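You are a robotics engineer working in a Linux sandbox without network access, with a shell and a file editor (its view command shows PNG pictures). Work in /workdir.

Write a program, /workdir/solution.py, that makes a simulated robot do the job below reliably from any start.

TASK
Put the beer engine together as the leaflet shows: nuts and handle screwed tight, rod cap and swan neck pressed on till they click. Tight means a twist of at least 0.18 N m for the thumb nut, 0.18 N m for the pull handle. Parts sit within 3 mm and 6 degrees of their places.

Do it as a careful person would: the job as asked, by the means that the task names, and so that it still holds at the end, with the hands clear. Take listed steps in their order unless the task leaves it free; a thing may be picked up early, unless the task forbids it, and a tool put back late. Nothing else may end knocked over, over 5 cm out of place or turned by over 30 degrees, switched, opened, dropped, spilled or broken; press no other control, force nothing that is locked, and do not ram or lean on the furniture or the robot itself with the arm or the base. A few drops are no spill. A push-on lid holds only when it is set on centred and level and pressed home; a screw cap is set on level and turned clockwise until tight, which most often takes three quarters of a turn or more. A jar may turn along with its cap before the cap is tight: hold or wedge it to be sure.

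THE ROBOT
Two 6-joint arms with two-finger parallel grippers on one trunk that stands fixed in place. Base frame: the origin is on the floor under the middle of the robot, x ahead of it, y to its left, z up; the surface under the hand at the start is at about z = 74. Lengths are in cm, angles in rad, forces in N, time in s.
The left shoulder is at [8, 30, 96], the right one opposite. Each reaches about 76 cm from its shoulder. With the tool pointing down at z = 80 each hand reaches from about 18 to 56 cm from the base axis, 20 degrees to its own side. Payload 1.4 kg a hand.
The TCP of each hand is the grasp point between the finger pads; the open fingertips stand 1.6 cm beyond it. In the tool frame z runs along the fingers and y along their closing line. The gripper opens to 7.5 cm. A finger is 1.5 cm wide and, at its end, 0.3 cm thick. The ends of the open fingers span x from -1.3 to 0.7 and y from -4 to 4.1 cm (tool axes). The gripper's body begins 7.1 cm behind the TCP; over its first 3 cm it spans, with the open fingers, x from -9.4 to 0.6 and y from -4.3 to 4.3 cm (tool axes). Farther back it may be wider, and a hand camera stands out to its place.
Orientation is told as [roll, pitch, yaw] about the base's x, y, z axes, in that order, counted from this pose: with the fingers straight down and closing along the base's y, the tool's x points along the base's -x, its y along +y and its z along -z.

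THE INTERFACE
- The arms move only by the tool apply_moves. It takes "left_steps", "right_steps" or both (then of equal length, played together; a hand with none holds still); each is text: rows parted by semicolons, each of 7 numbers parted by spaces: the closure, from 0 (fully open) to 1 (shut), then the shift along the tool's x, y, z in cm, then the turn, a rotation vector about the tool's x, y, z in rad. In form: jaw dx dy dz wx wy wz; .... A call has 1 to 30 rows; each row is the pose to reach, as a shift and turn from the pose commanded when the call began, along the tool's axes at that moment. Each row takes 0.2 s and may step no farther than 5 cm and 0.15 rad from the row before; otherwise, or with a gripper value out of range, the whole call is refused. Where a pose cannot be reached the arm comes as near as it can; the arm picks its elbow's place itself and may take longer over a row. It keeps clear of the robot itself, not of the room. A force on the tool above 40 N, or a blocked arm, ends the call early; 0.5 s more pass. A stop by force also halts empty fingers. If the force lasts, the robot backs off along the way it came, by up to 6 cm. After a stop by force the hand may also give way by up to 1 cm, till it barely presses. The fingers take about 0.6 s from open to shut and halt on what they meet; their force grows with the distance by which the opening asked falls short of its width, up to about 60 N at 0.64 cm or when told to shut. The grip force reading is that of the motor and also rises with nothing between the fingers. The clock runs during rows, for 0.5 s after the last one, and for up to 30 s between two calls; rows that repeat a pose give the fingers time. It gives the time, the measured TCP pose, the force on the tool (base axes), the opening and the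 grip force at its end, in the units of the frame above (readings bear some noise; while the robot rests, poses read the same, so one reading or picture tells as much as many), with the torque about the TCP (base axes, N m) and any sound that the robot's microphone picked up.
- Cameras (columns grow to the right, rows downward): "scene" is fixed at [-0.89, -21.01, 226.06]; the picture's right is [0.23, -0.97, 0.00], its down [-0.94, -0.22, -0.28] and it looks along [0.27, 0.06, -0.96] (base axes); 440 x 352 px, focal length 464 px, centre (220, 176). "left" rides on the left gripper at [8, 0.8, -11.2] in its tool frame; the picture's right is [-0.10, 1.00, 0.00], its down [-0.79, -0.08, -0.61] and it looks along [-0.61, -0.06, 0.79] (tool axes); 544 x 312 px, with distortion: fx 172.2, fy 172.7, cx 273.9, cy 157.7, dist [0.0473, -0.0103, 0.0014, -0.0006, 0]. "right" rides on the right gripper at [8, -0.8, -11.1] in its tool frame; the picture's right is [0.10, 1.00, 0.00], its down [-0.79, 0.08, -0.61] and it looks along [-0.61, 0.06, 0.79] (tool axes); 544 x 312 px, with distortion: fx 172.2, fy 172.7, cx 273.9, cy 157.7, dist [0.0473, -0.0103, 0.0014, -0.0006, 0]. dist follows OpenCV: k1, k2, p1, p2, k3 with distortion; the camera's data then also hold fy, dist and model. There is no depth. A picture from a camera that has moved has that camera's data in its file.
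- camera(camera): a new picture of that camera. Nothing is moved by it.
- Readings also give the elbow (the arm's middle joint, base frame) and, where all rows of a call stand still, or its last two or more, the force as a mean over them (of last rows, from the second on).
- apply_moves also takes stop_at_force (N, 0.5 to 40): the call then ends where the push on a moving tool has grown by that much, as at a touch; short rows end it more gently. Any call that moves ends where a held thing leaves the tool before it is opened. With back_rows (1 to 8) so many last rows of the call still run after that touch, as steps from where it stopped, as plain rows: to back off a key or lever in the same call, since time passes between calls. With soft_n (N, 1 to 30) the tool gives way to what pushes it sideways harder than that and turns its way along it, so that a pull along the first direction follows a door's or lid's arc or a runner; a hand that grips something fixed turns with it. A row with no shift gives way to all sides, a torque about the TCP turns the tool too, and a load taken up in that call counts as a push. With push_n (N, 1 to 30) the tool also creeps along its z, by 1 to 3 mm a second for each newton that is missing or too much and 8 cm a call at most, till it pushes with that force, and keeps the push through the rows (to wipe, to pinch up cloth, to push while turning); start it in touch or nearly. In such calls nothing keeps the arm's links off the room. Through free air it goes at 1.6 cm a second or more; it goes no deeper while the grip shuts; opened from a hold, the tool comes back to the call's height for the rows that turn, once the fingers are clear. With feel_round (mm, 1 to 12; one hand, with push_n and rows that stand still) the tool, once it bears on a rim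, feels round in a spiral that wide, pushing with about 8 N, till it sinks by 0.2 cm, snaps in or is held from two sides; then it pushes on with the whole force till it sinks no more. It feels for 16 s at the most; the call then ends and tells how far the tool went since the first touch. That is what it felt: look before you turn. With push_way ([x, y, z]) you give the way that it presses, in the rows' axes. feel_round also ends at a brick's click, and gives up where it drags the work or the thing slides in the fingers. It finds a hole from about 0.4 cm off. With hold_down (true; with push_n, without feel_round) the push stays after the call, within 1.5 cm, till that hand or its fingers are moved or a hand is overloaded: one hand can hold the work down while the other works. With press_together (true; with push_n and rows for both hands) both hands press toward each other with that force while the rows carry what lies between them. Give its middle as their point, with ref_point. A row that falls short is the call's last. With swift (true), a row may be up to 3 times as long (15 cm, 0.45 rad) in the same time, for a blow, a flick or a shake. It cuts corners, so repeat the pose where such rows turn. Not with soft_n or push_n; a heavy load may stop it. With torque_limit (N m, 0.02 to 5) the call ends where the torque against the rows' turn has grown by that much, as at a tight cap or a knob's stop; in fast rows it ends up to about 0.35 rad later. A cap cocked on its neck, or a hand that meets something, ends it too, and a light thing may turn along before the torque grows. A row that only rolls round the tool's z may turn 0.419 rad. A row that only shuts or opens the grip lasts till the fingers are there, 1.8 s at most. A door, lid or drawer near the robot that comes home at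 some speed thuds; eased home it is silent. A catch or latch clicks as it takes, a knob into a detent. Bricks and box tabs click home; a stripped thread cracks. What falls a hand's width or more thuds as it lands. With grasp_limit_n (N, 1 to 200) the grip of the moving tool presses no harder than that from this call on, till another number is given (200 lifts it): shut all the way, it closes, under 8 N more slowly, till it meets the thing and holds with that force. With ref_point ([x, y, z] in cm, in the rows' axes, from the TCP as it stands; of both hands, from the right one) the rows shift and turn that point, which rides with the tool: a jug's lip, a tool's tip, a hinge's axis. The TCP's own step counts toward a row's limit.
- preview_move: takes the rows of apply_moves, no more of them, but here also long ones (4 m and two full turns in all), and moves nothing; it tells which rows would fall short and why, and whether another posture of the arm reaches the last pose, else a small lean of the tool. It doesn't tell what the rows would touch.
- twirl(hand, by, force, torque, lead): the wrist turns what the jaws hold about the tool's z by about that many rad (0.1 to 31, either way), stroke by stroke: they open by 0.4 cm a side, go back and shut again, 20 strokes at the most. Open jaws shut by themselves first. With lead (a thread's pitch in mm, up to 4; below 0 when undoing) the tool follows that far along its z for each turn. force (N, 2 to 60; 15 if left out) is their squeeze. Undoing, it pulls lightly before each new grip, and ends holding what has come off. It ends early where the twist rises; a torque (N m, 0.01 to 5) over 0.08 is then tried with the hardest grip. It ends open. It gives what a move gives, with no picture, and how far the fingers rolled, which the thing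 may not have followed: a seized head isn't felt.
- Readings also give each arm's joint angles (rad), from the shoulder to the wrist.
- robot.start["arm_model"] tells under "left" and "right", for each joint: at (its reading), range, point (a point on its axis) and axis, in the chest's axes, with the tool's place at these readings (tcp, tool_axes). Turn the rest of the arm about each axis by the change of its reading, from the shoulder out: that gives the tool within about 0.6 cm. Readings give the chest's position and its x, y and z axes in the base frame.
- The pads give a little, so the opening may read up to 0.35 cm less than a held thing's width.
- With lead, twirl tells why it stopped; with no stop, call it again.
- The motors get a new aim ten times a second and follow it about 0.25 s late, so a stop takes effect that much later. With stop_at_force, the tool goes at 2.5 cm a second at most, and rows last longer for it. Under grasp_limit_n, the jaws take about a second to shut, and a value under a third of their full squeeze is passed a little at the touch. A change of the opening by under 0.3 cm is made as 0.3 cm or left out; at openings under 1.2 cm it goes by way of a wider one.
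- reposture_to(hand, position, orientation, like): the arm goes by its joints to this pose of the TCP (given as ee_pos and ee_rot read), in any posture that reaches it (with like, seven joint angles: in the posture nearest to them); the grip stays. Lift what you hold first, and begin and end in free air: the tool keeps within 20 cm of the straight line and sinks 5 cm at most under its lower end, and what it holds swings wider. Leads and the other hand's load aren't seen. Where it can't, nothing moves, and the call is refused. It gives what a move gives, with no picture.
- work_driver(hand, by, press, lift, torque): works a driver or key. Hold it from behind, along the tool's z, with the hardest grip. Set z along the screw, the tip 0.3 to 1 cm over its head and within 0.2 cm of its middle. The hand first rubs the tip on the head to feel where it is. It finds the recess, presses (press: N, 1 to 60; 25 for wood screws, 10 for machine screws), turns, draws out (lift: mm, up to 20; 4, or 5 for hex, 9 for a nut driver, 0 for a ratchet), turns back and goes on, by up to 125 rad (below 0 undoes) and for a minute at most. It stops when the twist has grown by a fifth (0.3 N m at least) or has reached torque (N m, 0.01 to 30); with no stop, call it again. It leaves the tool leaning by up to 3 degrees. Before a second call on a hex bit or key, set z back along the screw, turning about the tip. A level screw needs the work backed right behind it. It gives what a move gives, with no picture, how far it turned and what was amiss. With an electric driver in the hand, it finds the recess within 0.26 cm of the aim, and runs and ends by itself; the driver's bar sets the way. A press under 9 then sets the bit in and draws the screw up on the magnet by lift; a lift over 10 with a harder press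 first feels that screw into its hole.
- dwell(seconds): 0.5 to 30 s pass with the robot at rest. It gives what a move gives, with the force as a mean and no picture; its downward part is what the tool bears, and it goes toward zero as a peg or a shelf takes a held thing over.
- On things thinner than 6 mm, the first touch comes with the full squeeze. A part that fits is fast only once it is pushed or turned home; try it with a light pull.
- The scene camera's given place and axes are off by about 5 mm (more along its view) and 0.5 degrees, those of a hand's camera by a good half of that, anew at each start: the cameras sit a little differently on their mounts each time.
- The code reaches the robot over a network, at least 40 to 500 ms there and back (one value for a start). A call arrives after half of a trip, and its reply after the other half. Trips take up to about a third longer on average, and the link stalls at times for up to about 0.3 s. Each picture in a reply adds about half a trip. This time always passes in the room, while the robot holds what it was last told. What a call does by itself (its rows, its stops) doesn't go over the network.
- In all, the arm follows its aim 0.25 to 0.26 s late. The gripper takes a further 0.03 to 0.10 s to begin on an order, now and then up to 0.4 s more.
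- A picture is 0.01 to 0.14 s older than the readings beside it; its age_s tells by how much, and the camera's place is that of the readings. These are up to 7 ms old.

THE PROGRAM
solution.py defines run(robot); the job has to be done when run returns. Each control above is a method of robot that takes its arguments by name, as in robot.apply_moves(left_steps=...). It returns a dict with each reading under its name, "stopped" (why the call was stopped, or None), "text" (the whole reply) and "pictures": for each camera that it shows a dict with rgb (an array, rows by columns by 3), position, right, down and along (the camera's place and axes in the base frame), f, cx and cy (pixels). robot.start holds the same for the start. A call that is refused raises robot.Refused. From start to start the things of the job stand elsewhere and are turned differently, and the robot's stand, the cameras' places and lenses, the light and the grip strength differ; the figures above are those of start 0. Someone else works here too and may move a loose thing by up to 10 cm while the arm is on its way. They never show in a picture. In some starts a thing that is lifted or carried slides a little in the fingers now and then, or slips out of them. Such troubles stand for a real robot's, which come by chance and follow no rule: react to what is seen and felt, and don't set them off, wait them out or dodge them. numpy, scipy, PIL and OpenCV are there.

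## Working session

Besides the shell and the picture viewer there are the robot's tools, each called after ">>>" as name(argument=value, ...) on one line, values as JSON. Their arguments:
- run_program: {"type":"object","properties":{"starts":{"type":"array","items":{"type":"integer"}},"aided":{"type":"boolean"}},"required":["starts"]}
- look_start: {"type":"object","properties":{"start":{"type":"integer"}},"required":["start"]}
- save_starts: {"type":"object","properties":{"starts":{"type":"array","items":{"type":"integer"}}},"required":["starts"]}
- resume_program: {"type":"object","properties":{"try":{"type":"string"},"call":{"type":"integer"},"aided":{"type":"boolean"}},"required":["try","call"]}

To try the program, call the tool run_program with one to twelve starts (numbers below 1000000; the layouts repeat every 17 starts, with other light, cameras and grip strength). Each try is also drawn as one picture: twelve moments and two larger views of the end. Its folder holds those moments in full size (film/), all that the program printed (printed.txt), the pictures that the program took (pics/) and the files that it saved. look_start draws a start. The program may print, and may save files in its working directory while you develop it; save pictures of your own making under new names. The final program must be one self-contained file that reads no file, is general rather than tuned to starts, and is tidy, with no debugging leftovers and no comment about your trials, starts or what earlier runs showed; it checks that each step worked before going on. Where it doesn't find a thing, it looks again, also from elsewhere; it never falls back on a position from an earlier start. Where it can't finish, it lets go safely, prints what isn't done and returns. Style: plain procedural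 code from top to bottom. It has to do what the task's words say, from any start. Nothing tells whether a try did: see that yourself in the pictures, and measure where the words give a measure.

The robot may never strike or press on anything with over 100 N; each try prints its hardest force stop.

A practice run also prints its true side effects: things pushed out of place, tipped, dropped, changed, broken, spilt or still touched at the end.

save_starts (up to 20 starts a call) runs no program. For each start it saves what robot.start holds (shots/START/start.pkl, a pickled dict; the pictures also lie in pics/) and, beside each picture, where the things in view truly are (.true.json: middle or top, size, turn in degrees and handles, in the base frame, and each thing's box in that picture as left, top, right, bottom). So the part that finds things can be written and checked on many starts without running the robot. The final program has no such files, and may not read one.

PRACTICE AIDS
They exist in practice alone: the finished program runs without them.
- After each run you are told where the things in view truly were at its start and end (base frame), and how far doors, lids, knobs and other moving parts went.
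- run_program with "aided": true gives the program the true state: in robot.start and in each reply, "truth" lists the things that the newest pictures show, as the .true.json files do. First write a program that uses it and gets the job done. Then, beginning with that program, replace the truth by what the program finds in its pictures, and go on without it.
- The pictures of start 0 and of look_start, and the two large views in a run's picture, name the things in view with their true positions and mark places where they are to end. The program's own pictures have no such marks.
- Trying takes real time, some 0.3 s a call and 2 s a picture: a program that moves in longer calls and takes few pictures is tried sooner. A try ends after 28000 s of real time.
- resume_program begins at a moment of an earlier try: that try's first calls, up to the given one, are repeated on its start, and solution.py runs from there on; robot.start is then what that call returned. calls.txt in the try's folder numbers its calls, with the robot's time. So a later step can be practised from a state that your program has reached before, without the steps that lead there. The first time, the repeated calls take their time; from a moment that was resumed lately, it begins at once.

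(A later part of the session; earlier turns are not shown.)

```bash
cd /workdir; cat src/70_plan.py
```

```text
# ---------------------------------------------------------------- planning moves

ROOM = shape([], unseen=box(-40, 160, -160, 160, TABLE - 40, TABLE, WOOD) + box(-30, 17.2, -46, 46, TABLE, 90.5, BLACK)
             + box(-30, 9.2, -17.2, 17.2, 88, 140, BLACK))


def scenery(*without):
    """The (shape, pose) pairs of everything on the table but the given things and what the hands hold."""
    skipped = [id(thing) for thing in without + tuple(arm.load for arm in world.arms)]
    return [(BASE, world.engine)] + [(thing.shape, thing.T) for thing in world.things if id(thing) not in skipped]


def keep_out(arm, T=None):
    """The room round an arm that the robot does not let the other arm enter."""
    body = gather(arm_body(arm, T))
    body.size += 2.2
    return [(body, np.eye(4))]


def obstacles(*without, arm=None):
    """What a move has to keep clear of; with an arm given, the other arm counts too."""
    return gather([(ROOM, np.eye(4))] + scenery(*without) + (keep_out(other(arm)) if arm else []))


def part_balls(body):
    """Balls, as x, y, z and radius, that cover a part."""
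    thin = body.flanks[body.flanks[:, 6] < 1]
    rims = np.vstack([outline(body, eye)[0] for eye in 1e3 * np.eye(3)[:2]])
    rims = rims[np.unique(np.round(rims / 0.9), axis=0, return_index=True)[1]]
    return np.vstack([np.column_stack([rims, np.full(len(rims), 0.1)]), thin[::3][:, [0, 1, 2, 6]]])


def clearance(arm, q, width, body, load=None, most=2.5):
    """How far the arm stays from the solids at each set of true joint angles."""
    tool = tool_at(arm, q)
    least = gaps(body, carry(tool, jaw_balls(arm, width)), arm.balls[:, 3], most)
    least = np.minimum(least, gaps(body, *limb_balls(arm, q), most))
    if load:
        balls = part_balls(load.shape)
        least = np.minimum(least, gaps(body, carry(tool @ load.in_hand, balls[:, :3]), balls[:, 3], most))
    return least


def ease(arm, T, width, body, wanted=0.6):
    """From 0 to 1, how well the tool can stand at each of the poses."""
    q = angles(arm, T)
    free = slack(arm, q)
    good, out = np.flatnonzero(free > 0.02), np.zeros(len(T))
    if len(good):
        gap = clearance(arm, q[good], np.broadcast_to(width, len(T))[good], body, most=wanted)
        out[good] = np.sqrt(np.minimum(free[good] / 0.25, 1) * np.clip((gap - 0.08) / (wanted - 0.08), 0, 1))
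    return out


def pace(A, B):
    """The way between poses, with turns counted as the distance that the hand's body goes."""
    way = untwist(inverse(A) @ B)
    return np.maximum(length(way[..., :3]), 25 * length(way[..., 3:]))


def way_points(arm, start, goal):
    """Joint angles of the start, the goal, and poses that a way between them might pass."""
    poses = [start, goal]
    for end in (start, goal):
        inward = unit((arm.home[:3, 3] - (20, 0, 0) - end[:3, 3]) * (1, 1, 0))
        poses += [pose(up * EZ + back * inward) @ end for up in (0, 4, 9, 16, 24) for back in (0, 6, 14) if up + back]
        poses += [end @ shift(z=-back) for back in (3, 7, 13)]
    chance = np.random.default_rng(1)
    for middle in between(start, goal, chance.uniform(0, 1, 40)):
        place = middle[:3, 3] + chance.uniform((-18, -12, 2), (2, 12, 28))
        poses.append(pose(place, turn(chance.normal(0, 0.2, 3)) @ middle[:3, :3]))
    return angles(arm, np.array(poses + [arm.home]))


def route(arm, goal, width, caution=0.2):
    """Tool poses, one for each row, along a way to the goal that keeps clear; None if there is none.

    The gap that is kept grows by the caution for each centimetre away from the start and the goal.
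    """
    body, q = obstacles(arm=arm), way_points(arm, now(arm), goal)
    if slack(arm, q[1]) < 0 or clearance(arm, q[1:2], width, gather(keep_out(other(arm))))[0] < 1:
        return None
    q = np.vstack([q[:2], q[2:][slack(arm, q[2:]) > 0.03]])
    gap = clearance(arm, q, width, body, arm.load)
    ends = tool_at(arm, q[:2])

    def needed(T):
        away = [np.maximum(pace(T, end) - 3, 0) for end in ends]
        return np.min([np.minimum(min(gap[k], 1) - 0.15 + caution * away[k], 2) for k in (0, 1)], 0)

    q = q[gap >= needed(tool_at(arm, q))]
    poses = tool_at(arm, q)
    far = pace(np.repeat(poses, len(q), 0), np.tile(poses, (len(q), 1, 1))).reshape(len(q), -1)
    cost, legs = far + 6, {}
    while True:
        total, before = dijkstra(cost, indices=1, return_predecessors=True)
        if np.isinf(total[0]):
            return route(arm, goal, width, 0.06) if caution > 0.1 else None
        chain = [0]
        while chain[-1] != 1:
            chain.append(before[chain[-1]])
        for i, j in zip(chain, chain[1:]):
            if (i, j) not in legs:
                passed = np.linspace(q[i], q[j], int(far[i, j] / 0.9) + 3)
                legs[i, j] = tool_at(arm, passed), clearance(arm, passed, width, body, arm.load)
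                if np.any(legs[i, j][1] < needed(legs[i, j][0])):
                    cost[i, j] = cost[j, i] = np.inf
                    break
        else:
            return np.concatenate([paced(*legs[leg], arm.load) for leg in zip(chain, chain[1:])])


def paced(poses, gap, loaded):
    """Picks rows from closely spaced poses, the shorter the nearer they come to things."""
    step = np.clip(1.2 + 1.3 * gap[1:], 1.2, 3.2 if loaded else 4.4)
    time = np.r_[0, np.cumsum(pace(poses[:-1], poses[1:]) / step + 1e-6)]
    n = int(time[-1]) + 1
    return poses[np.unique(np.searchsorted(time, np.arange(1, n + 1) / n * time[-1] - 1e-9))]


def follow(arm, rows):
    """Runs along a route; tells whether the tool got to its end."""
    arm.lag = np.zeros(6)
    send(arm, rows)
    resync(arm)
    return pace(now(arm), rows[-1]) < 3


def travel(arm, goal, width=None):
    """Takes the tool to a pose by a way that keeps clear, and sets the opening of an empty hand."""
    for _ in range(3):
        rows = route(arm, goal, arm.width if width is None else max(width, arm.width))
        if rows is not None:
            arm.jaw = arm.jaw if width is None else 1 - width / OPEN
            if follow(arm, rows):
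                return
        park(other(arm))
    raise Trouble(f"no clear way for the {arm.side} arm")


def park(arm):
    """Takes an arm out of the way, high at its own side; tells whether it is there."""
    goal = pose((24, 38 * SIDE[arm.side], 106), turn(0.4 * SIDE[arm.side] * EZ) @ turn(-0.3 * EY) @ DOWN)
    if pace(now(arm), goal) < 3:
        return True
    rows = route(arm, goal, arm.width)
    return rows is not None and follow(arm, rows)


# ---------------------------------------------------------------- planning grips

def narrow(score, check):
    """Lowers each positive score to what the check gives for its index."""
    alive = np.flatnonzero(score > 0)
    if len(alive):
        score[alive] = np.minimum(score[alive], check(alive))
    return score


def stands(arm, part, places, G, widths, rise, wider, thin=1, sweep=1):
    """For each place of the part and each grip, how well the hand can hold it there and bring it there.

    Rise is the shift by which the part leaves its place, the jaws open by wider to let go, and the sweep
    counts the spins through which the hand should be free to turn it clockwise. Gives the scores, the tool
    poses, and the shifts by which the open hand backs off, each for the best spin of the part.
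    """
    spins = part.kind.spins[::thin] if len(part.kind.spins) > 2 else part.kind.spins
    grid = (len(places), len(G), len(spins))
    tools = (places[:, None, None] @ spins @ G[:, None]).reshape(-1, 4, 4)
    place, grip, _ = np.unravel_index(np.arange(len(tools)), grid)
    shut, wide, around = widths[grip], np.minimum(widths[grip] + wider, OPEN), obstacles(part)
    corners = [(0, 0, 1.4), (-9, 4, -7), (-9, -4, -7), arm.mount[:3, 3], (0, 0, -16)]
    score = 1.0 * (carry(tools, corners)[..., 2].min(1) > TABLE)
    narrow(score, lambda i: ease(arm, tools[i], wide[i], around))
    score = np.minimum.accumulate([np.roll(score.reshape(grid), k, 2) for k in range(sweep)]).mean(0).ravel()
    for share in np.linspace(1, 0, int(length(rise) / 1.5) + 1, endpoint=False):
        narrow(score, lambda i: ease(arm, pose(share * rise) @ tools[i], shut[i], around))

    def backing(i, way):
        backed = pose(way[i]) @ tools[i]
        local = carry(inverse(places[place[i]]) @ backed, jaw_balls(arm, wide[i]))
        return ease(arm, backed, wide[i], around) * (gaps(part.shape, local, arm.balls[:, 3], 0.2) > 0.12)

    backs = np.stack([-3.5 * tools[:, :3, 2], 3.5 * unit(EZ - 0.4 * tools[:, :3, 2])])
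    ways = np.stack([score, 0.95 * score])
    for scores, back in zip(ways, backs):
        for share in (1, 0.25, 0.6):
            narrow(scores, lambda i: backing(i, share * back))
    roomy = ways.max(0) * (1 + 0.05 * np.clip(slack(arm, angles(arm, tools)), 0, 1))
    best = roomy.reshape(grid).argmax(2) + grid[2] * np.arange(grid[0] * grid[1]).reshape(grid[:2])
    return roomy[best], tools[best], backs[ways.argmax(0)[best], best]


def seat_stands(arm, part, step, G, widths):
    """Like stands, for each way in which the part may lean as it comes to its seat."""
    seats = world.engine @ step.seat @ step.leans
    score, tools, backs = stands(arm, part, seats, G, widths, (step.entries[0] + 1.5) * way_out(step), step.wider,
                                 sweep=step.sweep)
    askew = length(untwist((step.leans[:, None] @ part.kind.spins).reshape(-1, 4, 4))[:, 3:]).reshape(len(seats), -1)
    return score * (1 - askew.min(1, keepdims=True) / (25 * DEG)), tools, backs


def way_out(step):
    return (world.engine @ step.seat)[:3, 2]


def free_spots(part):
    """Places on the table, left, middle and right, with the most room for putting a part down."""
    body, spots = gather(scenery(part)), []
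    for y in (24, 0, -24):
        grid = np.array([(x, y + dy, TABLE + 1.5) for x in range(31, 50, 2) for dy in range(-12, 13, 2)])
        room = gaps(body, grid[:, None], 0, 12) - length(part.kind.span[:2]) / 2
        best = np.argmax(np.minimum(room, 5) - 0.08 * length(grid[:, :2] - (39, y)))
        if room[best] > 1:
            spots.append((*grid[best, :2], TABLE))
    return spots


def table_places(part):
    """The poses in which a part may be put down, and how steady each is."""
    kind, places, steady = part.kind, [], []
    for spot in free_spots(part):
        for number, rest in enumerate(kind.rests):
            upright = len(kind.spins) > 2 and abs(rest[2, 2]) > 0.99
            for yaw in ROUND[::72 if upright else 4]:
                places.append(pose(spot) @ yaw @ pose(-(rest @ pose(kind.middle))[:3, 3] * (1, 1, 0)) @ rest)
                steady.append(0.5 if number else 1)
    if not places:
        raise Trouble(f"no room to put the {part.name} down")
    return np.array(places), np.array(steady)[:, None]


def plan_move(part, step):
    """The next move of a part toward its seat: straight there, or to a spot where it can be gripped anew."""
    options, values = [], {}
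    for arm in world.arms:
        G, widths, worth = grips(part.kind, arm)
        for failed in part.failures:
            worth = worth * (1 - 0.6 * (failed.arm is arm) * np.exp(-(pace(G, failed.G) / 6) ** 2))
        take = [column[0] for column in stands(arm, part, part.T[None], G, widths, part.lift, 1.4)]
        score, tools, backs = seat_stands(arm, part, step, G, widths)
        values[arm.side] = take, (score * worth).max(0), worth
        score = score * worth * take[0]
        best = np.unravel_index(score.argmax(), score.shape)
        options.append((score[best], arm, best[1], tools[best], backs[best], True))
    ideal = max(seated.max() for _, seated, _ in values.values())
    if max(option[0] for option in options) < 0.35 * ideal:
        options += detours(part, values)
    score, arm, grip, tool, back, final = max(options, key=lambda option: option[0])
    if score <= 0:
        raise Trouble(f"no grip brings the {part.name} to its place")
    take, (G, widths, _) = values[arm.side][0], grips(part.kind, arm)
    return SimpleNamespace(arm=arm, grip=grip, width=widths[grip], take=take[1][grip], approach=take[2][grip],
                           place=tool @ inverse(G[grip]), G=G[grip], back=back, final=final, score=score)


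def detours(part, values):
    """For each arm, the best move to a spot on the table from where one or two more moves reach the seat."""
    (places, steady), tables = table_places(part), []
    for arm in world.arms:
        (take, seated, worth), (G, widths, _) = values[arm.side], grips(part.kind, arm)
        chosen = np.unique([np.argsort(-score)[:90] for score in (take[0] * worth, seated)])
        chosen = np.union1d(chosen, np.random.default_rng(2).permutation(np.flatnonzero(worth > 0.5))[:60])
        score, tools, backs = stands(arm, part, places, G[chosen], widths[chosen], 2.5 * EZ, 1.2, 3)
        tables.append((arm, chosen, score * steady, tools, backs))
    onward = np.max([(score * values[arm.side][1][chosen]).max(1) for arm, chosen, score, _, _ in tables], 0)
    further = [(score * (score * onward[:, None]).max(0) * values[arm.side][2][chosen]).max(1)
               for arm, chosen, score, _, _ in tables]
    onward, options = np.maximum(onward, 0.4 * np.max(further, 0)), []
    for arm, chosen, score, tools, backs in tables:
        take, _, worth = values[arm.side]
        total = 0.5 * score * onward[:, None] * np.sqrt(take[0] * worth)[chosen]
        best = np.unravel_index(total.argmax(), total.shape)
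        options.append((total[best], arm, chosen[best[1]], tools[best], backs[best], False))
    return options


# ---------------------------------------------------------------- planning looks

def viewpoints(arm, focus, ranges, heights, body, rolls=(0,)):
    """Tool poses that keep clear and show the focus beside the fingers, and the camera's places in them."""
    around, up, far, aside, below, roll = (a.ravel() for a in np.meshgrid(
        np.arange(-120, 121, 12) * DEG, np.array(heights) * DEG, ranges, np.array([-40, -20, 0, 20, 40]) * DEG,
        np.array([12, 28]) * DEG, np.array(rolls) * DEG))
    eyes = focus - far[:, None] * np.stack([np.cos(around) * np.cos(up), np.sin(around) * np.cos(up), -np.sin(up)], 1)
    tools = spin(EZ, around + aside) @ spin(EY, up - below - 53 * DEG) @ pose(axes=DOWN) @ spin(EZ, roll)
    tools[:, :3, 3] = eyes - tools[:, :3, :3] @ arm.mount[:3, 3]
    u, v, depth = carry(inverse(tools @ arm.mount), [focus])[:, 0].T
    q = angles(arm, tools)
    good = np.flatnonzero((np.abs(u) < 1.05 * depth) & (v > -0.65 * depth) & (v < -0.1 * depth) & (slack(arm, q) > 0.08))
    good = good[clearance(arm, q[good], OPEN, body, most=2.5) >= 2.4] if len(good) else good
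    return tools[good], eyes[good]


def cover(view, *without):
    """The solids that may hide things in a view."""
    loads = [(arm.load.shape, now(arm) @ arm.load.in_hand) for arm in world.arms
             if arm.load and not any(arm.load is thing for thing in without)]
    body = gather(view.hands + loads + scenery(*without)[any(thing is BASE for thing in without):])
    return subset(body, body.colour != GLASS)


def landmark(view, *without):
    """The base and the parts that sit firm on it, as the solids that may hide them in a view and as one shape."""
    parts = [thing for thing in world.things if thing.placed and thing.name in FIRM and not any(thing is w for w in without)]
    return cover(view, BASE, *parts), merge([(BASE, np.eye(4))] + [(p.shape, inverse(world.engine) @ p.T) for p in parts])


def in_picture(arm, tools, points):
    """For each tool pose, the share of the points that the hand's camera shows beside the fingers."""
    u, v, depth = np.moveaxis(carry(inverse(tools @ arm.mount), points), -1, 0)
    return np.mean((np.abs(u) < 1.4 * depth) & (v > -0.8 * depth) & (v < 0.05 * depth), 1)


def post_watcher(arm, part, places, worker_poses):
    """Takes an arm to where its camera sees the foot of a part, at each of its places, from the working hand's side."""
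    worker = other(arm)
    working = [solid for tool in worker_poses for solid in keep_out(worker, tool)] + [(part.shape, T) for T in places]
    foot = part.shape.edges[:, :3][part.shape.edges[:, 2] < part.shape.edges[:, 2].min() + 2.6]
    points = carry(places, foot[::len(foot) // 40 + 1])
    focus = points.mean((0, 1))
    tools, eyes = viewpoints(arm, focus, (15, 19, 24, 30, 38), (8, 20, 33, 48),
                             gather([(obstacles(part), np.eye(4))] + working))
    eyes, index = np.unique(eyes.round(3), axis=0, return_inverse=True)
    worth = (0.1 + length(np.cross(unit(focus - eyes), unit(focus - (worker_poses[0] @ worker.mount)[:3, 3]))) ** 2)
    for spots, tool in zip(points, worker_poses):
        hiding = gather(scenery(part) + arm_body(worker, tool))
        hiding = subset(hiding, hiding.colour != GLASS)
        worth *= np.array([0.1 + np.mean(first_hits(hiding, eye, spots).min(0) > 0.97) for eye in eyes]) ** 2
    worth = (worth / length(focus - eyes))[index.ravel()] * (1 - 0.002 * np.minimum(pace(tools, now(arm)), 100))
    worth *= in_picture(arm, tools, points.reshape(-1, 3)) ** 2
    worth *= 0.05 + np.minimum(in_picture(arm, tools, carry(world.engine, BASE.edges[::20, :3])), 0.6)
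    for best in np.argsort(-worth)[:30:6]:
        rows = route(arm, tools[best], OPEN)
        if rows is not None:
            arm.jaw = 0.0
            if follow(arm, rows):
                return
    raise Trouble(f"no view of the {part.name} from the side")
```

```bash
cd /workdir; cat src/80_handle.py src/85_seat.py
```

```text
# ---------------------------------------------------------------- taking and carrying parts

CAMERA_PLAY = np.array([0.12, 0.12, 0.12, 0.004, 0.004, 0.004])
IN_HAND_PLAY = np.array([0.15, 0.04, 0.15, 0.015, 0.05, 0.015])
SEATED_PLAY = np.array([0.08, 0.08, 0.08, 0.006, 0.006, 0.015])


def centre_of(part):
    return pose(carry(part.T, [part.kind.middle])[0])


def sight(view, part, play, least):
    """Finds a resting part near where it is thought to be. A small miss is mostly the arm's own."""
    found = fit([(view, cover(view, part))], part.shape, part.T, centre_of(part), play, 5, True)
    if found.count > 20 and found.score < least * 0.6 ** part.doubts:
        part.doubts += 1
        raise Trouble(f"the {part.name} is not where it was")
    back = pose((carry(part.T, [part.kind.middle]) - carry(found.T, [part.kind.middle]))[0] * (0.7, 0.7, 1))
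    part.T, view.T, view.arm.stand = back @ found.T, back @ view.T, back @ view.arm.stand
    return found


def take(part, move):
    """Looks at a part, grips it as planned and lifts it."""
    arm, wide = move.arm, min(move.width + 1.4, OPEN)
    arm.stand, relative = arm.base, inverse(part.T) @ move.take
    before = pose(move.approach) @ move.take
    above = pose([(*(back * move.approach[:2]), up) for up in (7, 5, 3, 0) for back in (0, 0.6, 1.2)]) @ before
    travel(arm, above[np.argmax(ease(arm, above, wide, obstacles(), 1.5) > 0.5)], wide)
    found = sight(look(arm), part, (0.7, 0.7, 0.3, part.lean, part.lean, 0.1), 0.18)
    travel(arm, pose(move.approach) @ part.T @ relative)
    found = sight(look(arm), part, np.hstack([found.play, 0.06 * np.eye(6, 3)]), 0.15)
    arm.way_back = move.approach
    close = pose(0.2 * move.approach) @ part.T @ relative
    glide(arm, close, 0.9)
    learn_lag(arm, close, 0.7)
    sight(look(arm), part, np.hstack([found.play, 0.04 * np.eye(6, 3)]), 0.05)
    goal = part.T @ relative
    glide(arm, goal, 0.3)
    settle(arm, goal, 0.15, 1)
    set_jaws(arm, 0, grasp_limit_n=part.kind.squeeze)
    if not -0.45 < arm.width - move.width < 0.25:
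        part.failures.append(move)
        raise Trouble(f"the hand shut to {arm.width} cm on the {part.name}")
    arm.load, part.in_hand, part.move, move.held = part, inverse(move.G), move, arm.width
    arm.way_back = part.lift
    glide(arm, pose(part.lift) @ goal, 1.2)
    arm.way_back, part.lift, part.lean, part.doubts = None, 2.5 * EZ, 0.008, 0


def holds(arm):
    return arm.load is not None and arm.width > arm.load.move.held - min(0.5, 0.5 * arm.load.move.held)


def check_load(arm, view):
    """Finds how the part truly sits in the hand; it may have slid."""
    part = arm.load
    if not holds(arm):
        raise Trouble(f"the {part.name} slipped out of the hand")
    sights, T = [(view, cover(view, part))], view.tool @ part.in_hand
    found = fit(sights, part.shape, T, view.tool, IN_HAND_PLAY * (1, 1, 1, 1, 0.5, 1), 4, True)
    if found.score < 0.25:
        slid = fit(sights, part.shape, T, view.tool, IN_HAND_PLAY * (3, 1, 3, 1, 3, 1), 8, True)
        found = slid if slid.score > found.score + 0.1 else found
    part.in_hand = inverse(view.tool) @ found.T
    return found


def locate(view, play, *without):
    """Corrects where a view was taken from by the engine in it; without play, as a new sighting."""
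    camera = sight_engine(view) if play is None else None
    hiding, body = landmark(view, *without)
    for doubt in [2.5 * CAMERA_PLAY] if play is None else [play, 2.5 * play]:
        if camera is None:
            found = fit([(view, hiding)], body, world.engine, pose(view.tool[:3, 3]), doubt, 4)
            camera = world.engine @ inverse(found.T) @ view.T if found.score > 0.27 and found.count > 50 else None
    if camera is not None:
        view.T, view.tool = camera, camera @ inverse(view.arm.mount)
        view.hands[0] = view.hands[0][0], view.tool


def measure(arm, support=None, afresh=False, bearing=False):
    """Finds both hands, the held part and what it is to sit on, all against the engine, in two new pictures.

    A hand that bears on something bends away from its readings, so its calibration stays as it is.
    """
    part, views = arm.load, [look(arm), look(other(arm))]
    locate(views[0], None if afresh else CAMERA_PLAY * (1, 1, 2.5 if bearing else 1, 1, 1, 1))
    if afresh:
        locate(views[1], None)
    views[1].hands[1] = views[0].hands[0]
    part.T = fit([(view, cover(view, part)) for view in views], part.shape, views[0].tool @ part.in_hand, views[0].tool,
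                 IN_HAND_PLAY * (2.2 if afresh else 1.5 if bearing else 0.7), 4, True).T
    frame = pose(part.T[:3, 3])

    def play(slot, T, doubt):
        out = np.zeros((6, 28))
        out[:, 6 * slot:6 * slot + 6] = untwist(inverse(frame) @ moved(frame, T, 1e-3 * np.diag(doubt))).T / 1e-3
        return out

    cameras = [play(slot, view.tool, 0.5 * CAMERA_PLAY) for slot, view in enumerate(views)]
    bodies = [(part, cameras[0] + play(2, views[0].tool, 0.6 * IN_HAND_PLAY))]
    if support:
        bodies.append((support, play(3, centre_of(support), SEATED_PLAY)))
    pairs, columns = [], iter(np.eye(28)[24:])
    for view, camera in zip(views, cameras):
        pairs.append((view, *landmark(view, support), world.engine, -camera))
        pairs += [(view, cover(view, thing), thing.shape, thing.T,
                   own - camera + np.outer(ray_play(view, thing.shape, thing.T, frame), next(columns)))
                  for thing, own in bodies]
    found = refine(pairs, frame, np.zeros(28), (2.5, 1.6, 1.4))
    for view, camera in zip(views, cameras):
        view.tool = moved(view.tool, frame, camera @ found.x)
        view.T = view.tool @ view.arm.mount
        if not bearing:
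            view.arm.stand = view.tool @ inverse(now(view.arm)) @ view.arm.stand
    for thing, own in bodies:
        thing.T = moved(thing.T, frame, own @ found.x)
    part.in_hand = inverse(views[0].tool) @ part.T
    found.views = views
    return found


def put_down(part, move):
    """Sets the held part on the table and lets go."""
    arm = move.arm
    check_load(arm, look(arm))
    goal = move.place @ inverse(part.in_hand)
    travel(arm, shift(z=2) @ goal)
    glide(arm, shift(z=0.5) @ goal)
    settle(arm, shift(z=0.5) @ goal, 0.12, 1)
    glide(arm, shift(z=-0.1) @ goal, 0.3)
    let_go(arm, move, 1.2)
    part.T = move.place


def lay_aside(part, move):
    """Puts the held part on the table, wherever the present grip allows."""
    places, steady = table_places(part)
    score, tools, backs = stands(move.arm, part, places, inverse(part.in_hand)[None], np.array([move.width]), 2.5 * EZ, 1.2, 3)
    if score.max() <= 0:
        raise Trouble(f"the {part.name} cannot be put down")
    best = (score * steady).argmax()
    move.place, move.back = tools[best, 0] @ part.in_hand, backs[best, 0]
    put_down(part, move)


def let_go(arm, move, wider):
    arm.load, arm.way_back = None, move.back
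    set_jaws(arm, min(move.width + wider, OPEN))
    back_off(arm)


def back_off(arm):
    """Draws the hand away from what its fingers are round."""
    way, arm.way_back = arm.way_back, None
    if way is not None:
        glide(arm, pose(way) @ now(arm), 1.0)


def free_hand(arm):
    """Draws a hand back from its work, and opens it first unless it holds its part."""
    if not holds(arm):
        arm.load = None
        if arm.way_back is not None:
            set_jaws(arm, min(arm.width + 0.8, OPEN))
    back_off(arm)
    resync(arm)


# ---------------------------------------------------------------- seating parts

def named(name):
    return next((thing for thing in world.things if thing.name == name), None)


def target(step, move, gap):
    """The pose of the part when it is the gap short of its seat, for one or many gaps."""
    off = np.zeros(3)
    if step.support:
        off = (carry(step.support.T, [step.mate]) - carry(world.engine @ step.support.seat, [step.mate]))[0] * (1, 1, 0)
    return pose(off + np.multiply.outer(gap, way_out(step))) @ move.place


def hold_at(arm, place):
    """The tool pose that puts the held part at a pose."""
    return place @ inverse(arm.load.in_hand)


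def gap_of(step, move, T=None):
    """How far a pose of the part is from the seat; without a pose, by the arm's readings."""
    T = now(move.arm) @ move.arm.load.in_hand if T is None else T
    return (T - move.place)[:3, 3] @ way_out(step)


def choose_stand(part, step, move):
    """Picks how the hand will stand at the seat, by how the part truly sits in it."""
    score, tools, backs = seat_stands(move.arm, part, step, inverse(part.in_hand)[None], np.array([move.width]))
    if score.max() <= 0:
        raise Trouble(f"the {part.name} sits badly in the hand")
    move.place, move.back = tools[score.argmax(), 0] @ part.in_hand, backs[score.argmax(), 0]


def bring(part, step, move):
    """Carries the part to before its seat and posts the other hand as a watcher."""
    arm, first = move.arm, step.entries[0]
    check_load(arm, look(arm))
    arm.stand = arm.base
    choose_stand(part, step, move)
    places = target(step, move, [first, 0, first + 1.5])
    tools = hold_at(arm, places)
    travel(arm, tools[2])
    swept = [turned(tools[1], places[1], angle) for angle in np.arange(1, step.sweep, 5) * 5 * DEG]
    post_watcher(other(arm), part, places[:2], [*tools, pose(move.back) @ tools[1], *swept])
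    check_load(arm, look(arm))
    measure(arm, step.support, afresh=True)


def line_up(step, move, gap, within=0.12, rounds=3):
    """Brings the held part straight before its seat, by what both cameras show.

    It always comes in along the way to the seat, so that the joints' friction acts as it will further on.
    """
    arm = move.arm
    for gain in (0.9, 0.6, 0.6, 0.6)[:rounds]:
        goals = hold_at(arm, target(step, move, gap + np.array([0.4, 0.25, 0.1, 0])))
        send(arm, np.concatenate([straight(now(arm), goals[0], 0.8), goals]))
        learn_lag(arm, goals[-1], gain)
        measure(arm, step.support)
        error = miss(arm.load.T, target(step, move, gap))
        if length(np.cross(error[:3], way_out(step))) < within and length(error[3:]) < 0.025:
            return


def advance(step, move, gap, most, aside=(0, 0, 0)):
    """Moves the held part along its way until the readings put it at the gap, or the most force does not move it."""
    arm, way = move.arm, -way_out(step)
    soft, force, here = softness(arm, way), 0, gap_of(step, move)
    told, bearing = here, 0
    while here > gap + 0.08:
        goal = max(here - min(0.7, most * soft), gap)
        limit = most - (here - goal) / soft
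        force, rows = min(force, limit), int(abs(told - goal) / 0.16) + 2
        send(arm, hold_at(arm, pose(aside) @ target(step, move, np.linspace(told, goal, rows)[1:])),
             np.outer(np.linspace(bearing, force, rows)[1:], way))
        gone, here, told, bearing = here - gap_of(step, move), gap_of(step, move), goal, force
        if gone < 0.1 and force > limit - 1:
            return
        force = max(force + 0.8 * (here - goal) / soft + 2.5 * (gone < 0.05), 0)


def seen_gap(part, step, move):
    """Eases the push, which bends the arm, and measures the gap in new pictures."""
    if move.arm.bearing > 7:
        glide(move.arm, hold_at(move.arm, target(step, move, gap_of(step, move))))
    measure(move.arm, step.support, bearing=True)
    return gap_of(step, move, part.T)


def enter(part, step, move, entry):
    """Tries with light touches until the part has found the hole or peg that it meets at this gap."""
    line_up(step, move, entry + 0.3)
    for attempt in range(8):
        aside = np.cross(world.chance.normal(0, min(0.03 * attempt, 0.12), 3), way_out(step))
        advance(step, move, entry - 0.6, 7, aside)
        gap = seen_gap(part, step, move)
        if gap < max(entry - 0.25, step.home):
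            return gap
        line_up(step, move, entry + 0.3, rounds=2)
    raise Trouble(f"the {part.name} does not find its way in")


def insert(part, step, move):
    """Leads the part past each place where it has to enter, and on till it is home; gives the gap that is left."""
    move.arm.way_back = (step.entries[0] + 1) * way_out(step)
    gap = enter(part, step, move, step.entries[0])
    for entry in step.entries[1:]:
        advance(step, move, entry + 0.7, 10)
        gap = enter(part, step, move, entry)
    for most in (10, 18, 26):
        if gap > step.home:
            advance(step, move, gap_of(step, move) - gap - 0.15, most)
            gap = seen_gap(part, step, move)
    if gap > step.home:
        raise Trouble(f"the {part.name} does not go home")
    return gap


def check_seat(part):
    """Finds a part that was let go at its seat with both cameras; it may sit askew."""
    views = [look(arm) for arm in world.arms]
    for view in views:
        locate(view, CAMERA_PLAY, part)
    sights = [(view, cover(view, part)) for view in views]
    found = fit(sights, part.shape, part.T, part.T @ pose(part.kind.middle), (0.12, 0.12, 0.22, 0.03, 0.03, 0.03), 5, True)
    askew = fit(sights, part.shape, part.T, part.T, (0.25, 0.25, 0.5, 0.13, 0.13, 0.06), 8, True)
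    found = askew if askew.score > found.score + 0.08 else found
    part.T, found.views = found.T, views
    return found
```

```bash
cd /workdir; cat src/86_finish.py src/88_steps.py src/90_main.py; cat dev/m_run.py dev/lib.py dev/ed.py
```

```text
# ---------------------------------------------------------------- making parts fast

PITCH, STROKE_LOSS, LOOSE, TIGHT = 0.1, 6 * DEG, 0.12, 0.3


def release(part, step, move):
    """Eases the push on a seated part and lets go of it."""
    glide(move.arm, hold_at(move.arm, target(step, move, gap_of(step, move, part.T))))
    let_go(move.arm, move, step.wider)


def hook(part, step, move):
    """Draws the ring's low side against the boss, so that the high side drops past the boss's rim."""
    toward_low = unit(move.place[:3, 2] * (1, 1, 0))
    glide(move.arm, hold_at(move.arm, pose(-0.3 * toward_low) @ move.place), 0.1)
    let_go(move.arm, move, step.wider)


def press(part, step, move):
    """Presses the held part on, ever harder, until it clicks."""
    arm, way = move.arm, -way_out(step)
    goal = hold_at(arm, target(step, move, gap_of(step, move, part.T) - 0.2))
    for force in range(8, 36, 3):
        heard = send(arm, [goal] * 2, force * way)["text"].partition("heard:")[2]
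        if "snap" in heard or "click" in heard:
            seen_gap(part, step, move)
            return release(part, step, move)
    raise Trouble(f"the {part.name} does not click")


def turned(T, axis, angle):
    """A pose after one or many clockwise turns about the z of the axis's frame."""
    return axis @ spin(EZ, -angle) @ inverse(axis) @ T


def hand_at(move, angle):
    """The tool round a threaded part, after one or many clockwise turns."""
    return turned(move.place @ shift(z=0.15) @ move.G, move.place, angle)


def turning_arc(part, move):
    """The turns between which the open hand keeps clear."""
    turns = np.arange(-10, 76, 2.5) * DEG
    free = ease(move.arm, hand_at(move, turns), move.width + 0.7, obstacles(part))
    blocked = free < min(0.45, 0.8 * free[4])
    turns = turns[~blocked & (np.cumsum(blocked) == np.cumsum(blocked)[4])]
    return turns[0], max(turns[-1], turns[0] + 12 * DEG)


def start_thread(part, step, move):
    """Sets the held part on its thread, gives it a first turn and opens the hand round it."""
    arm = move.arm
    advance(step, move, gap_of(step, move) - 0.5, 8)
    tool = hold_at(arm, target(step, move, seen_gap(part, step, move)))
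    move.place, move.held, arm.load, arm.way_back = target(step, move, 0), arm.width, None, move.back
    send(arm, turned(tool, move.place, np.arange(0, turning_arc(part, move)[1], 4 * DEG)))
    set_jaws(arm, move.width + 0.6)


def wind(part, move, way):
    """Turns a part by about this way down its thread, in light strokes; ends open."""
    sense, angle = np.sign(way), abs(way) / PITCH * 2 * np.pi
    start, end = turning_arc(part, move)[::int(sense)]
    count = int(angle / (abs(end - start) - STROKE_LOSS)) + 1
    forth = np.linspace(start, start + sense * (angle / count + STROKE_LOSS), int(abs(end - start) / 0.14) + 2)
    stroke = np.r_[forth[-2::-1], start - 0.01 * sense, forth[1:], forth[-1] + 0.01 * sense]
    wide, shut = 1 - (move.width + 0.6) / OPEN, 1 - (move.held - 0.17) / OPEN
    jaws, each = np.r_[[wide] * (len(forth) - 1), [shut] * len(forth), wide], max(30 // len(stroke), 1)
    glide(move.arm, hand_at(move, forth[-1]))
    for done in range(0, count, each):
        repeats = min(each, count - done)
        send(move.arm, hand_at(move, np.tile(stroke, repeats)), jaws=np.tile(jaws, repeats), grasp_limit_n=200)
        learn_lag(move.arm, hand_at(move, stroke[-1]), 0.3)
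    part.T = shift(z=-way) @ part.T


def thread_gap(part, move):
    """How far a part on its thread still is from its seat."""
    found = check_seat(part)
    off = inverse(move.place) @ found.T
    if found.score < 0.08 or length(off[:2, 3]) > 0.6 or off[2, 2] < np.cos(9 * DEG):
        raise Trouble(f"the {part.name} is not on its thread")
    part.T = move.place @ shift(z=off[2, 3])
    return off[2, 3]


def run_down(part, move):
    """Turns a part down its thread until it is nearly seated."""
    gap = thread_gap(part, move)
    for _ in range(int(gap / 0.15) + 3):
        way = min(gap - LOOSE, 0.2)
        if way > 0.025:
            wind(part, move, way)
            gap = (gap - way + thread_gap(part, move)) / 2
    if gap > LOOSE + 0.2:
        raise Trouble(f"the {part.name} does not run down its thread")


def tighten(part, move, torque):
    """Turns a part with the hardest grip until it stands up to the torque right at the start of a stroke."""
    arm, (start, end) = move.arm, turning_arc(part, move)
    for _ in range(int(25 / (end - start)) + 3):
        glide(arm, hand_at(move, start))
        settle(arm, hand_at(move, start), 0.1, 1)
        set_jaws(arm, 0, grasp_limit_n=200)
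        if arm.width < move.held - 0.5:
            raise Trouble(f"the hand missed the {part.name}")
        tight = send(arm, hand_at(move, start + np.arange(1, 6) * 1.2 * DEG), torque_limit=torque)["stopped"]
        if not tight:
            send(arm, hand_at(move, np.arange(start + 7 * DEG, end, 2 * DEG)[:30]), torque_limit=0.8 * torque)
        set_jaws(arm, move.width + 0.6)
        if tight:
            return
    raise Trouble(f"the {part.name} does not get tight")


def leave(move):
    """Takes the open hand off a threaded part."""
    glide(move.arm, hand_at(move, 0))
    back_off(move.arm)
    resync(move.arm)


def reach_for(part, move):
    """Brings the open hand back round a threaded part, and the other hand to where it sees it."""
    arm, tool = move.arm, hand_at(move, 0)
    arm.stand = arm.base
    travel(arm, pose(move.back) @ tool, min(move.width + 0.8, OPEN))
    post_watcher(other(arm), part, part.T[None], [*hand_at(move, np.linspace(*turning_arc(part, move), 4)), now(arm)])
    arm.way_back = move.back
    for share, play in ((0.4, None), (0, CAMERA_PLAY)):
        view = look(arm)
        locate(view, play, part)
        arm.stand = view.tool @ inverse(now(arm)) @ arm.stand
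        glide(arm, pose(share * move.back) @ tool, 0.7)
        learn_lag(arm, pose(share * move.back) @ tool, 0.7)


def screw(part, torque=0):
    """Runs a part down its thread, and tightens it if a torque is given; ends with the hand round it."""
    if part.move.arm.way_back is None:
        reach_for(part, part.move)
    run_down(part, part.move)
    if torque:
        tighten(part, part.move, torque)


def screw_loosely(part):
    """Runs the first nut down to just above the head, which it would lever up if it bore on it alone."""
    screw(part)
    head = named("cylinder head")
    dip, head.T = -(inverse(world.engine) @ check_seat(head).T)[2, 1], world.engine @ head.seat
    if dip > 1.5 * DEG:
        wind(part, part.move, -0.8 * dip - 0.05)
    leave(part.move)


def screw_pair(part):
    """Makes the second nut snug, then tightens the first and the second in turn."""
    first = next(thing for thing in world.things if thing.name == part.name and thing is not part)
    for nut, torque in ((part, 0.4 * TIGHT), (first, TIGHT), (part, TIGHT)):
        screw(nut, torque)
        leave(nut.move)


def screw_tight(part):
    screw(part, TIGHT)
    leave(part.move)


# ---------------------------------------------------------------- the leaflet's steps

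def new_step(name, seat, entries, home=0.25, finish=release, fasten=None, wider=0.7, on=None, mate=None,
             leans=np.eye(4)[None]):
    """A step puts a part on its seat, a pose in the engine frame, coming in along the seat's z.

    Entries are the distances from the seat at which it has to find a hole or a peg, and it is home when
    it is that near. Where it goes onto another part, the mate is the point of that part which it meets.
    """
    return SimpleNamespace(name=name, seat=seat, entries=entries, home=home, finish=finish, fasten=fasten, wider=wider,
                           on=on, mate=mate, leans=leans, sweep=16 if fasten else 1)


def hinged(*degrees):
    """Leans about a part's near edge."""
    return shift(y=-2.8) @ spin(EX, np.array(degrees) * DEG) @ shift(y=2.8)


STEPS = [
    new_step("sealing ring", shift(z=2.07), [0.45], finish=hook, wider=0.6,
             leans=ROUND[::4] @ shift(0, -0.2, 1.53) @ spin(EX, 10 * DEG)),
    new_step("inlet poppet", shift(z=2.5), [1.02], wider=0.6),
    new_step("pump cylinder", shift(z=2.57), [0.95], wider=0.8),
    new_step("piston", shift(z=3.78), [6.3], 0.35, wider=0.8, on="pump cylinder", mate=(0, 0, 7.5)),
    new_step("cylinder head", shift(z=9.76), [6.0, 2.49], wider=0.8),
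    new_step("thumb nut", shift(0, STUD, 11.31), [1.3], 0.95, start_thread, screw_loosely),
    new_step("thumb nut", shift(0, -STUD, 11.31), [1.3], 0.95, start_thread, screw_pair),
    new_step("gland bush", shift(z=10.32), [5.48, 3.18, 0.98], on="piston", mate=(0, 0, 11)),
    new_step("rocker arm", shift(POST, 0, 13.56), [2.35], 0.3),
    new_step("rod cap", shift(z=14.62), [1.2], 0.8, press, on="piston", mate=(0, 0, 11.9)),
    new_step("pivot pin", shift(POST, 2.39, 14.74) @ SIDEWAYS, [4.35]),
    new_step("drip catcher", shift(TRAY, 0, 2.07), [0.62], leans=hinged(0, 5, 10, 15, 20)),
    new_step("swan neck", shift(OUTLET, 0, 10.76), [1.57], 0.8, press, wider=0.8, on="cylinder head", mate=(OUTLET, 0, 2.5)),
    new_step("pump clip", shift(POST, 0, 15.91), [2.78, 1.14], 0.35, on="rocker arm", mate=(0, 0, 3.5),
             leans=np.concatenate([hinged(0, 3) @ spin(EZ, yaw * DEG) for yaw in (-3, 0, 3)])),
    new_step("pull handle", shift(POST, 0, 17.12), [1.57], 1.0, start_thread, screw_tight, on="rocker arm", mate=(0, 0, 5)),
]


# ---------------------------------------------------------------- the job

def fetch(part, step):
    """Takes a part in a grip that can bring it to its seat, putting it down and gripping it anew where needed."""
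    for _ in range(4):
        calibrate()
        move = plan_move(part, step)
        take(part, move)
        if move.final:
            return
        put_down(part, move)
    raise Trouble(f"no grip brings the {part.name} to its place")


def is_home(part, step, found):
    """Whether a fit shows a part on its seat."""
    off = inverse(world.engine @ step.seat) @ found.T
    return found.score > 0.1 and length(off[:3, 3]) < 0.5 and off[2, 2] > np.cos(9 * DEG)


def recover(part, step):
    """After a mishap, draws the hands back. A part in the hand gets a second try; any other is looked for."""
    for arm in world.arms:
        free_hand(arm)
    if any(arm.load for arm in world.arms):
        part.failures.append(part.move)
        if sum(move is part.move for move in part.failures) > 1:
            lay_aside(part, part.move)
    else:
        for arm in world.arms:
            park(arm)
        find_again(part, step)


def carry_out(step, part):
    """Does one step of the leaflet and checks it, with several attempts."""
    part.seat, step.support = step.seat, named(step.on)
    for attempt in range(9):
        try:
            if attempt:
                recover(part, step)
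            if not part.placed:
                if not any(arm.load for arm in world.arms):
                    fetch(part, step)
                bring(part, step, part.move)
                insert(part, step, part.move)
                step.finish(part, step, part.move)
                part.placed, part.T = True, part.T if step.fasten else world.engine @ step.seat
            if step.fasten:
                step.fasten(part)
            if not is_home(part, step, check_seat(part)):
                raise Trouble(f"the {part.name} is not on its seat")
            part.T = world.engine @ step.seat
            return
        except Trouble as trouble:
            print(f"{step.name}: {trouble}")
    raise Trouble(f"the {step.name} could not be fitted")


def clear_hands():
    """Puts down whatever is still held and takes both arms away."""
    for action in (free_hand, lambda arm: arm.load and lay_aside(arm.load, arm.load.move), park):
        for arm in world.arms:
            try:
                action(arm)
            except Trouble as trouble:
                print(f"clearing the hands: {trouble}")


def begin(robot):
    world.robot, world.chance = robot, np.random.default_rng(0)
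    world.arms = [new_arm(side, robot.start) for side in ("left", "right")]
    world.engine, world.things = shift(z=-TABLE), []
    world.errors, world.doubt, world.sightings = np.zeros(36), np.eye(36), {}


def run(robot):
    begin(robot)
    steps = list(STEPS)
    try:
        get_bearings()
        while steps:
            carry_out(steps[0], next(thing for thing in world.things if thing.name == steps[0].name and not thing.placed))
            steps.pop(0)
        print("The beer engine is put together.")
    except Trouble as trouble:
        print(f"Stopped, as {trouble}. Not fitted: {', '.join(step.name for step in steps)}.")
    clear_hands()
# dev main: RESUME=None or checkpoint glob; TRUTH = use true places instead of the finder
import builtins
def print(*a, **k):
    if 'file' in k: return builtins.print(*a, **k)
    note('PRINT', *a); builtins.print(DEV.n, *a)
if TRUTH:
    def find_engine(views, scene):
        DEV.scene = scene
        return pose((*BOSS[int(os.getcwd().split("start")[-1]) % 17], 74)) @ spin(EZ, -90 * DEG)
    def find_things(views):
        keep('survey', views=views, scene=DEV.scene)
        world.things = things_of([t for ts in DEV.truth.values() for t in ts])
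    def find_again(part, step):
        views = survey(table_views); learn_from(views)
        keep('resurvey', views=views, part=part, k=[s is step for s in STEPS].index(True))
        ts = [t for t in DEV.truth[part.name] if not any(o is not part and o.name == part.name and length(centre_of(o)[:3, 3] - t['centre']) < 1.5 for o in world.things)]
        t = ts[0]; note('TRUE', t)
        if part.placed or (t['tilt'] > 10 and part.name != 'pivot pin') or t['centre'][2] > 78 and part.name not in ('piston', 'swan neck', 'pull handle'): raise SystemError('stub cannot')
        part.T = true_T(t)
_recover = recover
def recover(part, step):
    keep('trouble', k=[s is step for s in STEPS].index(True), part=part); _recover(part, step)
_insert = insert
def insert(part, step, move):
    k = [s is step for s in STEPS].index(True)
    keep(f'brought {k}', k=k, part=part); gap = _insert(part, step, move); note('SEATED', part.name, round(gap, 2), eng(part.T)); return gap
def run(robot):
    try:
        first = 0
        if robot.start['t'] > 0:
            d = thaw(glob.glob('/workdir/runs/' + RESUME)[0], robot); first = d.get('k', 13)
            if 'part' in d:
                part, step = d['part'], STEPS[first]; step.support = named(step.on)
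                if 'trouble' in RESUME or 'resurvey' in RESUME: recover(part, step)
                carry_out(step, part); first += 1
        else:
            begin(robot); keep_truth(robot.start); get_bearings()
            note('calibrated', len(world.sightings), 'engine', world.engine[:3, 3], np.degrees(heading(world.engine)), [(np.degrees(a.offsets), a.base[:3, 3]) for a in world.arms])
        for k in range(first, 15 if first else LAST + 1):
            keep(f'before {k}', k=k); note('STEP', k, STEPS[k].name)
            carry_out(STEPS[k], next(t for t in world.things if t.name == STEPS[k].name and not t.placed))
        print('done')
    except Trouble as e:
        print('STOP', e)
    except Exception:
        note(traceback.format_exc()); builtins.print(traceback.format_exc().strip().split("\n")[-1][:150]); return
    clear_hands()
# offline: src + hooks
import glob,pickle,json,time,sys
for f in sorted(glob.glob('/workdir/src/*.py')): exec(compile(open(f).read(),f,'exec'))
exec(open('/workdir/dev/hooks.py').read())
note=lambda *a: print(*a)
keep=lambda *a,**k: None
def mosaic(ims,cols,out='/workdir/tmp/a.png'):
    h=max(i.shape[0] for i in ims);w=max(i.shape[1] for i in ims)
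    ims=[cv2.copyMakeBorder(i,0,h-i.shape[0],0,w-i.shape[1],0) for i in ims]
    while len(ims)%cols: ims.append(np.zeros_like(ims[0]))
    cv2.imwrite(out,np.vstack([np.hstack(ims[i:i+cols]) for i in range(0,len(ims),cols)]))
def sub(path, old, new, count=1):
    path=path if path.startswith('/') else '/workdir/'+path
    s=open(path).read(); assert old in s, (path, old); open(path,'w').write(s.replace(old,new,count))
def put(path, name, new):
    """replace top-level def name by new text"""
    import re
    path=path if path.startswith('/') else '/workdir/'+path
    s=open(path).read(); m=re.search(r'^def '+name+r'\(.*?(?=^\S|\Z)',s[:],re.S|re.M) 
    a=m.start(); m2=re.search(r'^[^\s)]',s[a+4:].split('\n',1)[1],re.M); head=a+4+len(s[a+4:].split('\n',1)[0])+1
    b=head+m2.start() if m2 else len(s)
    open(path,'w').write(s[:a]+(new.strip('\n')+('\n\n\n' if m2 else '\n') if new.strip() else '')+s[b:])
```

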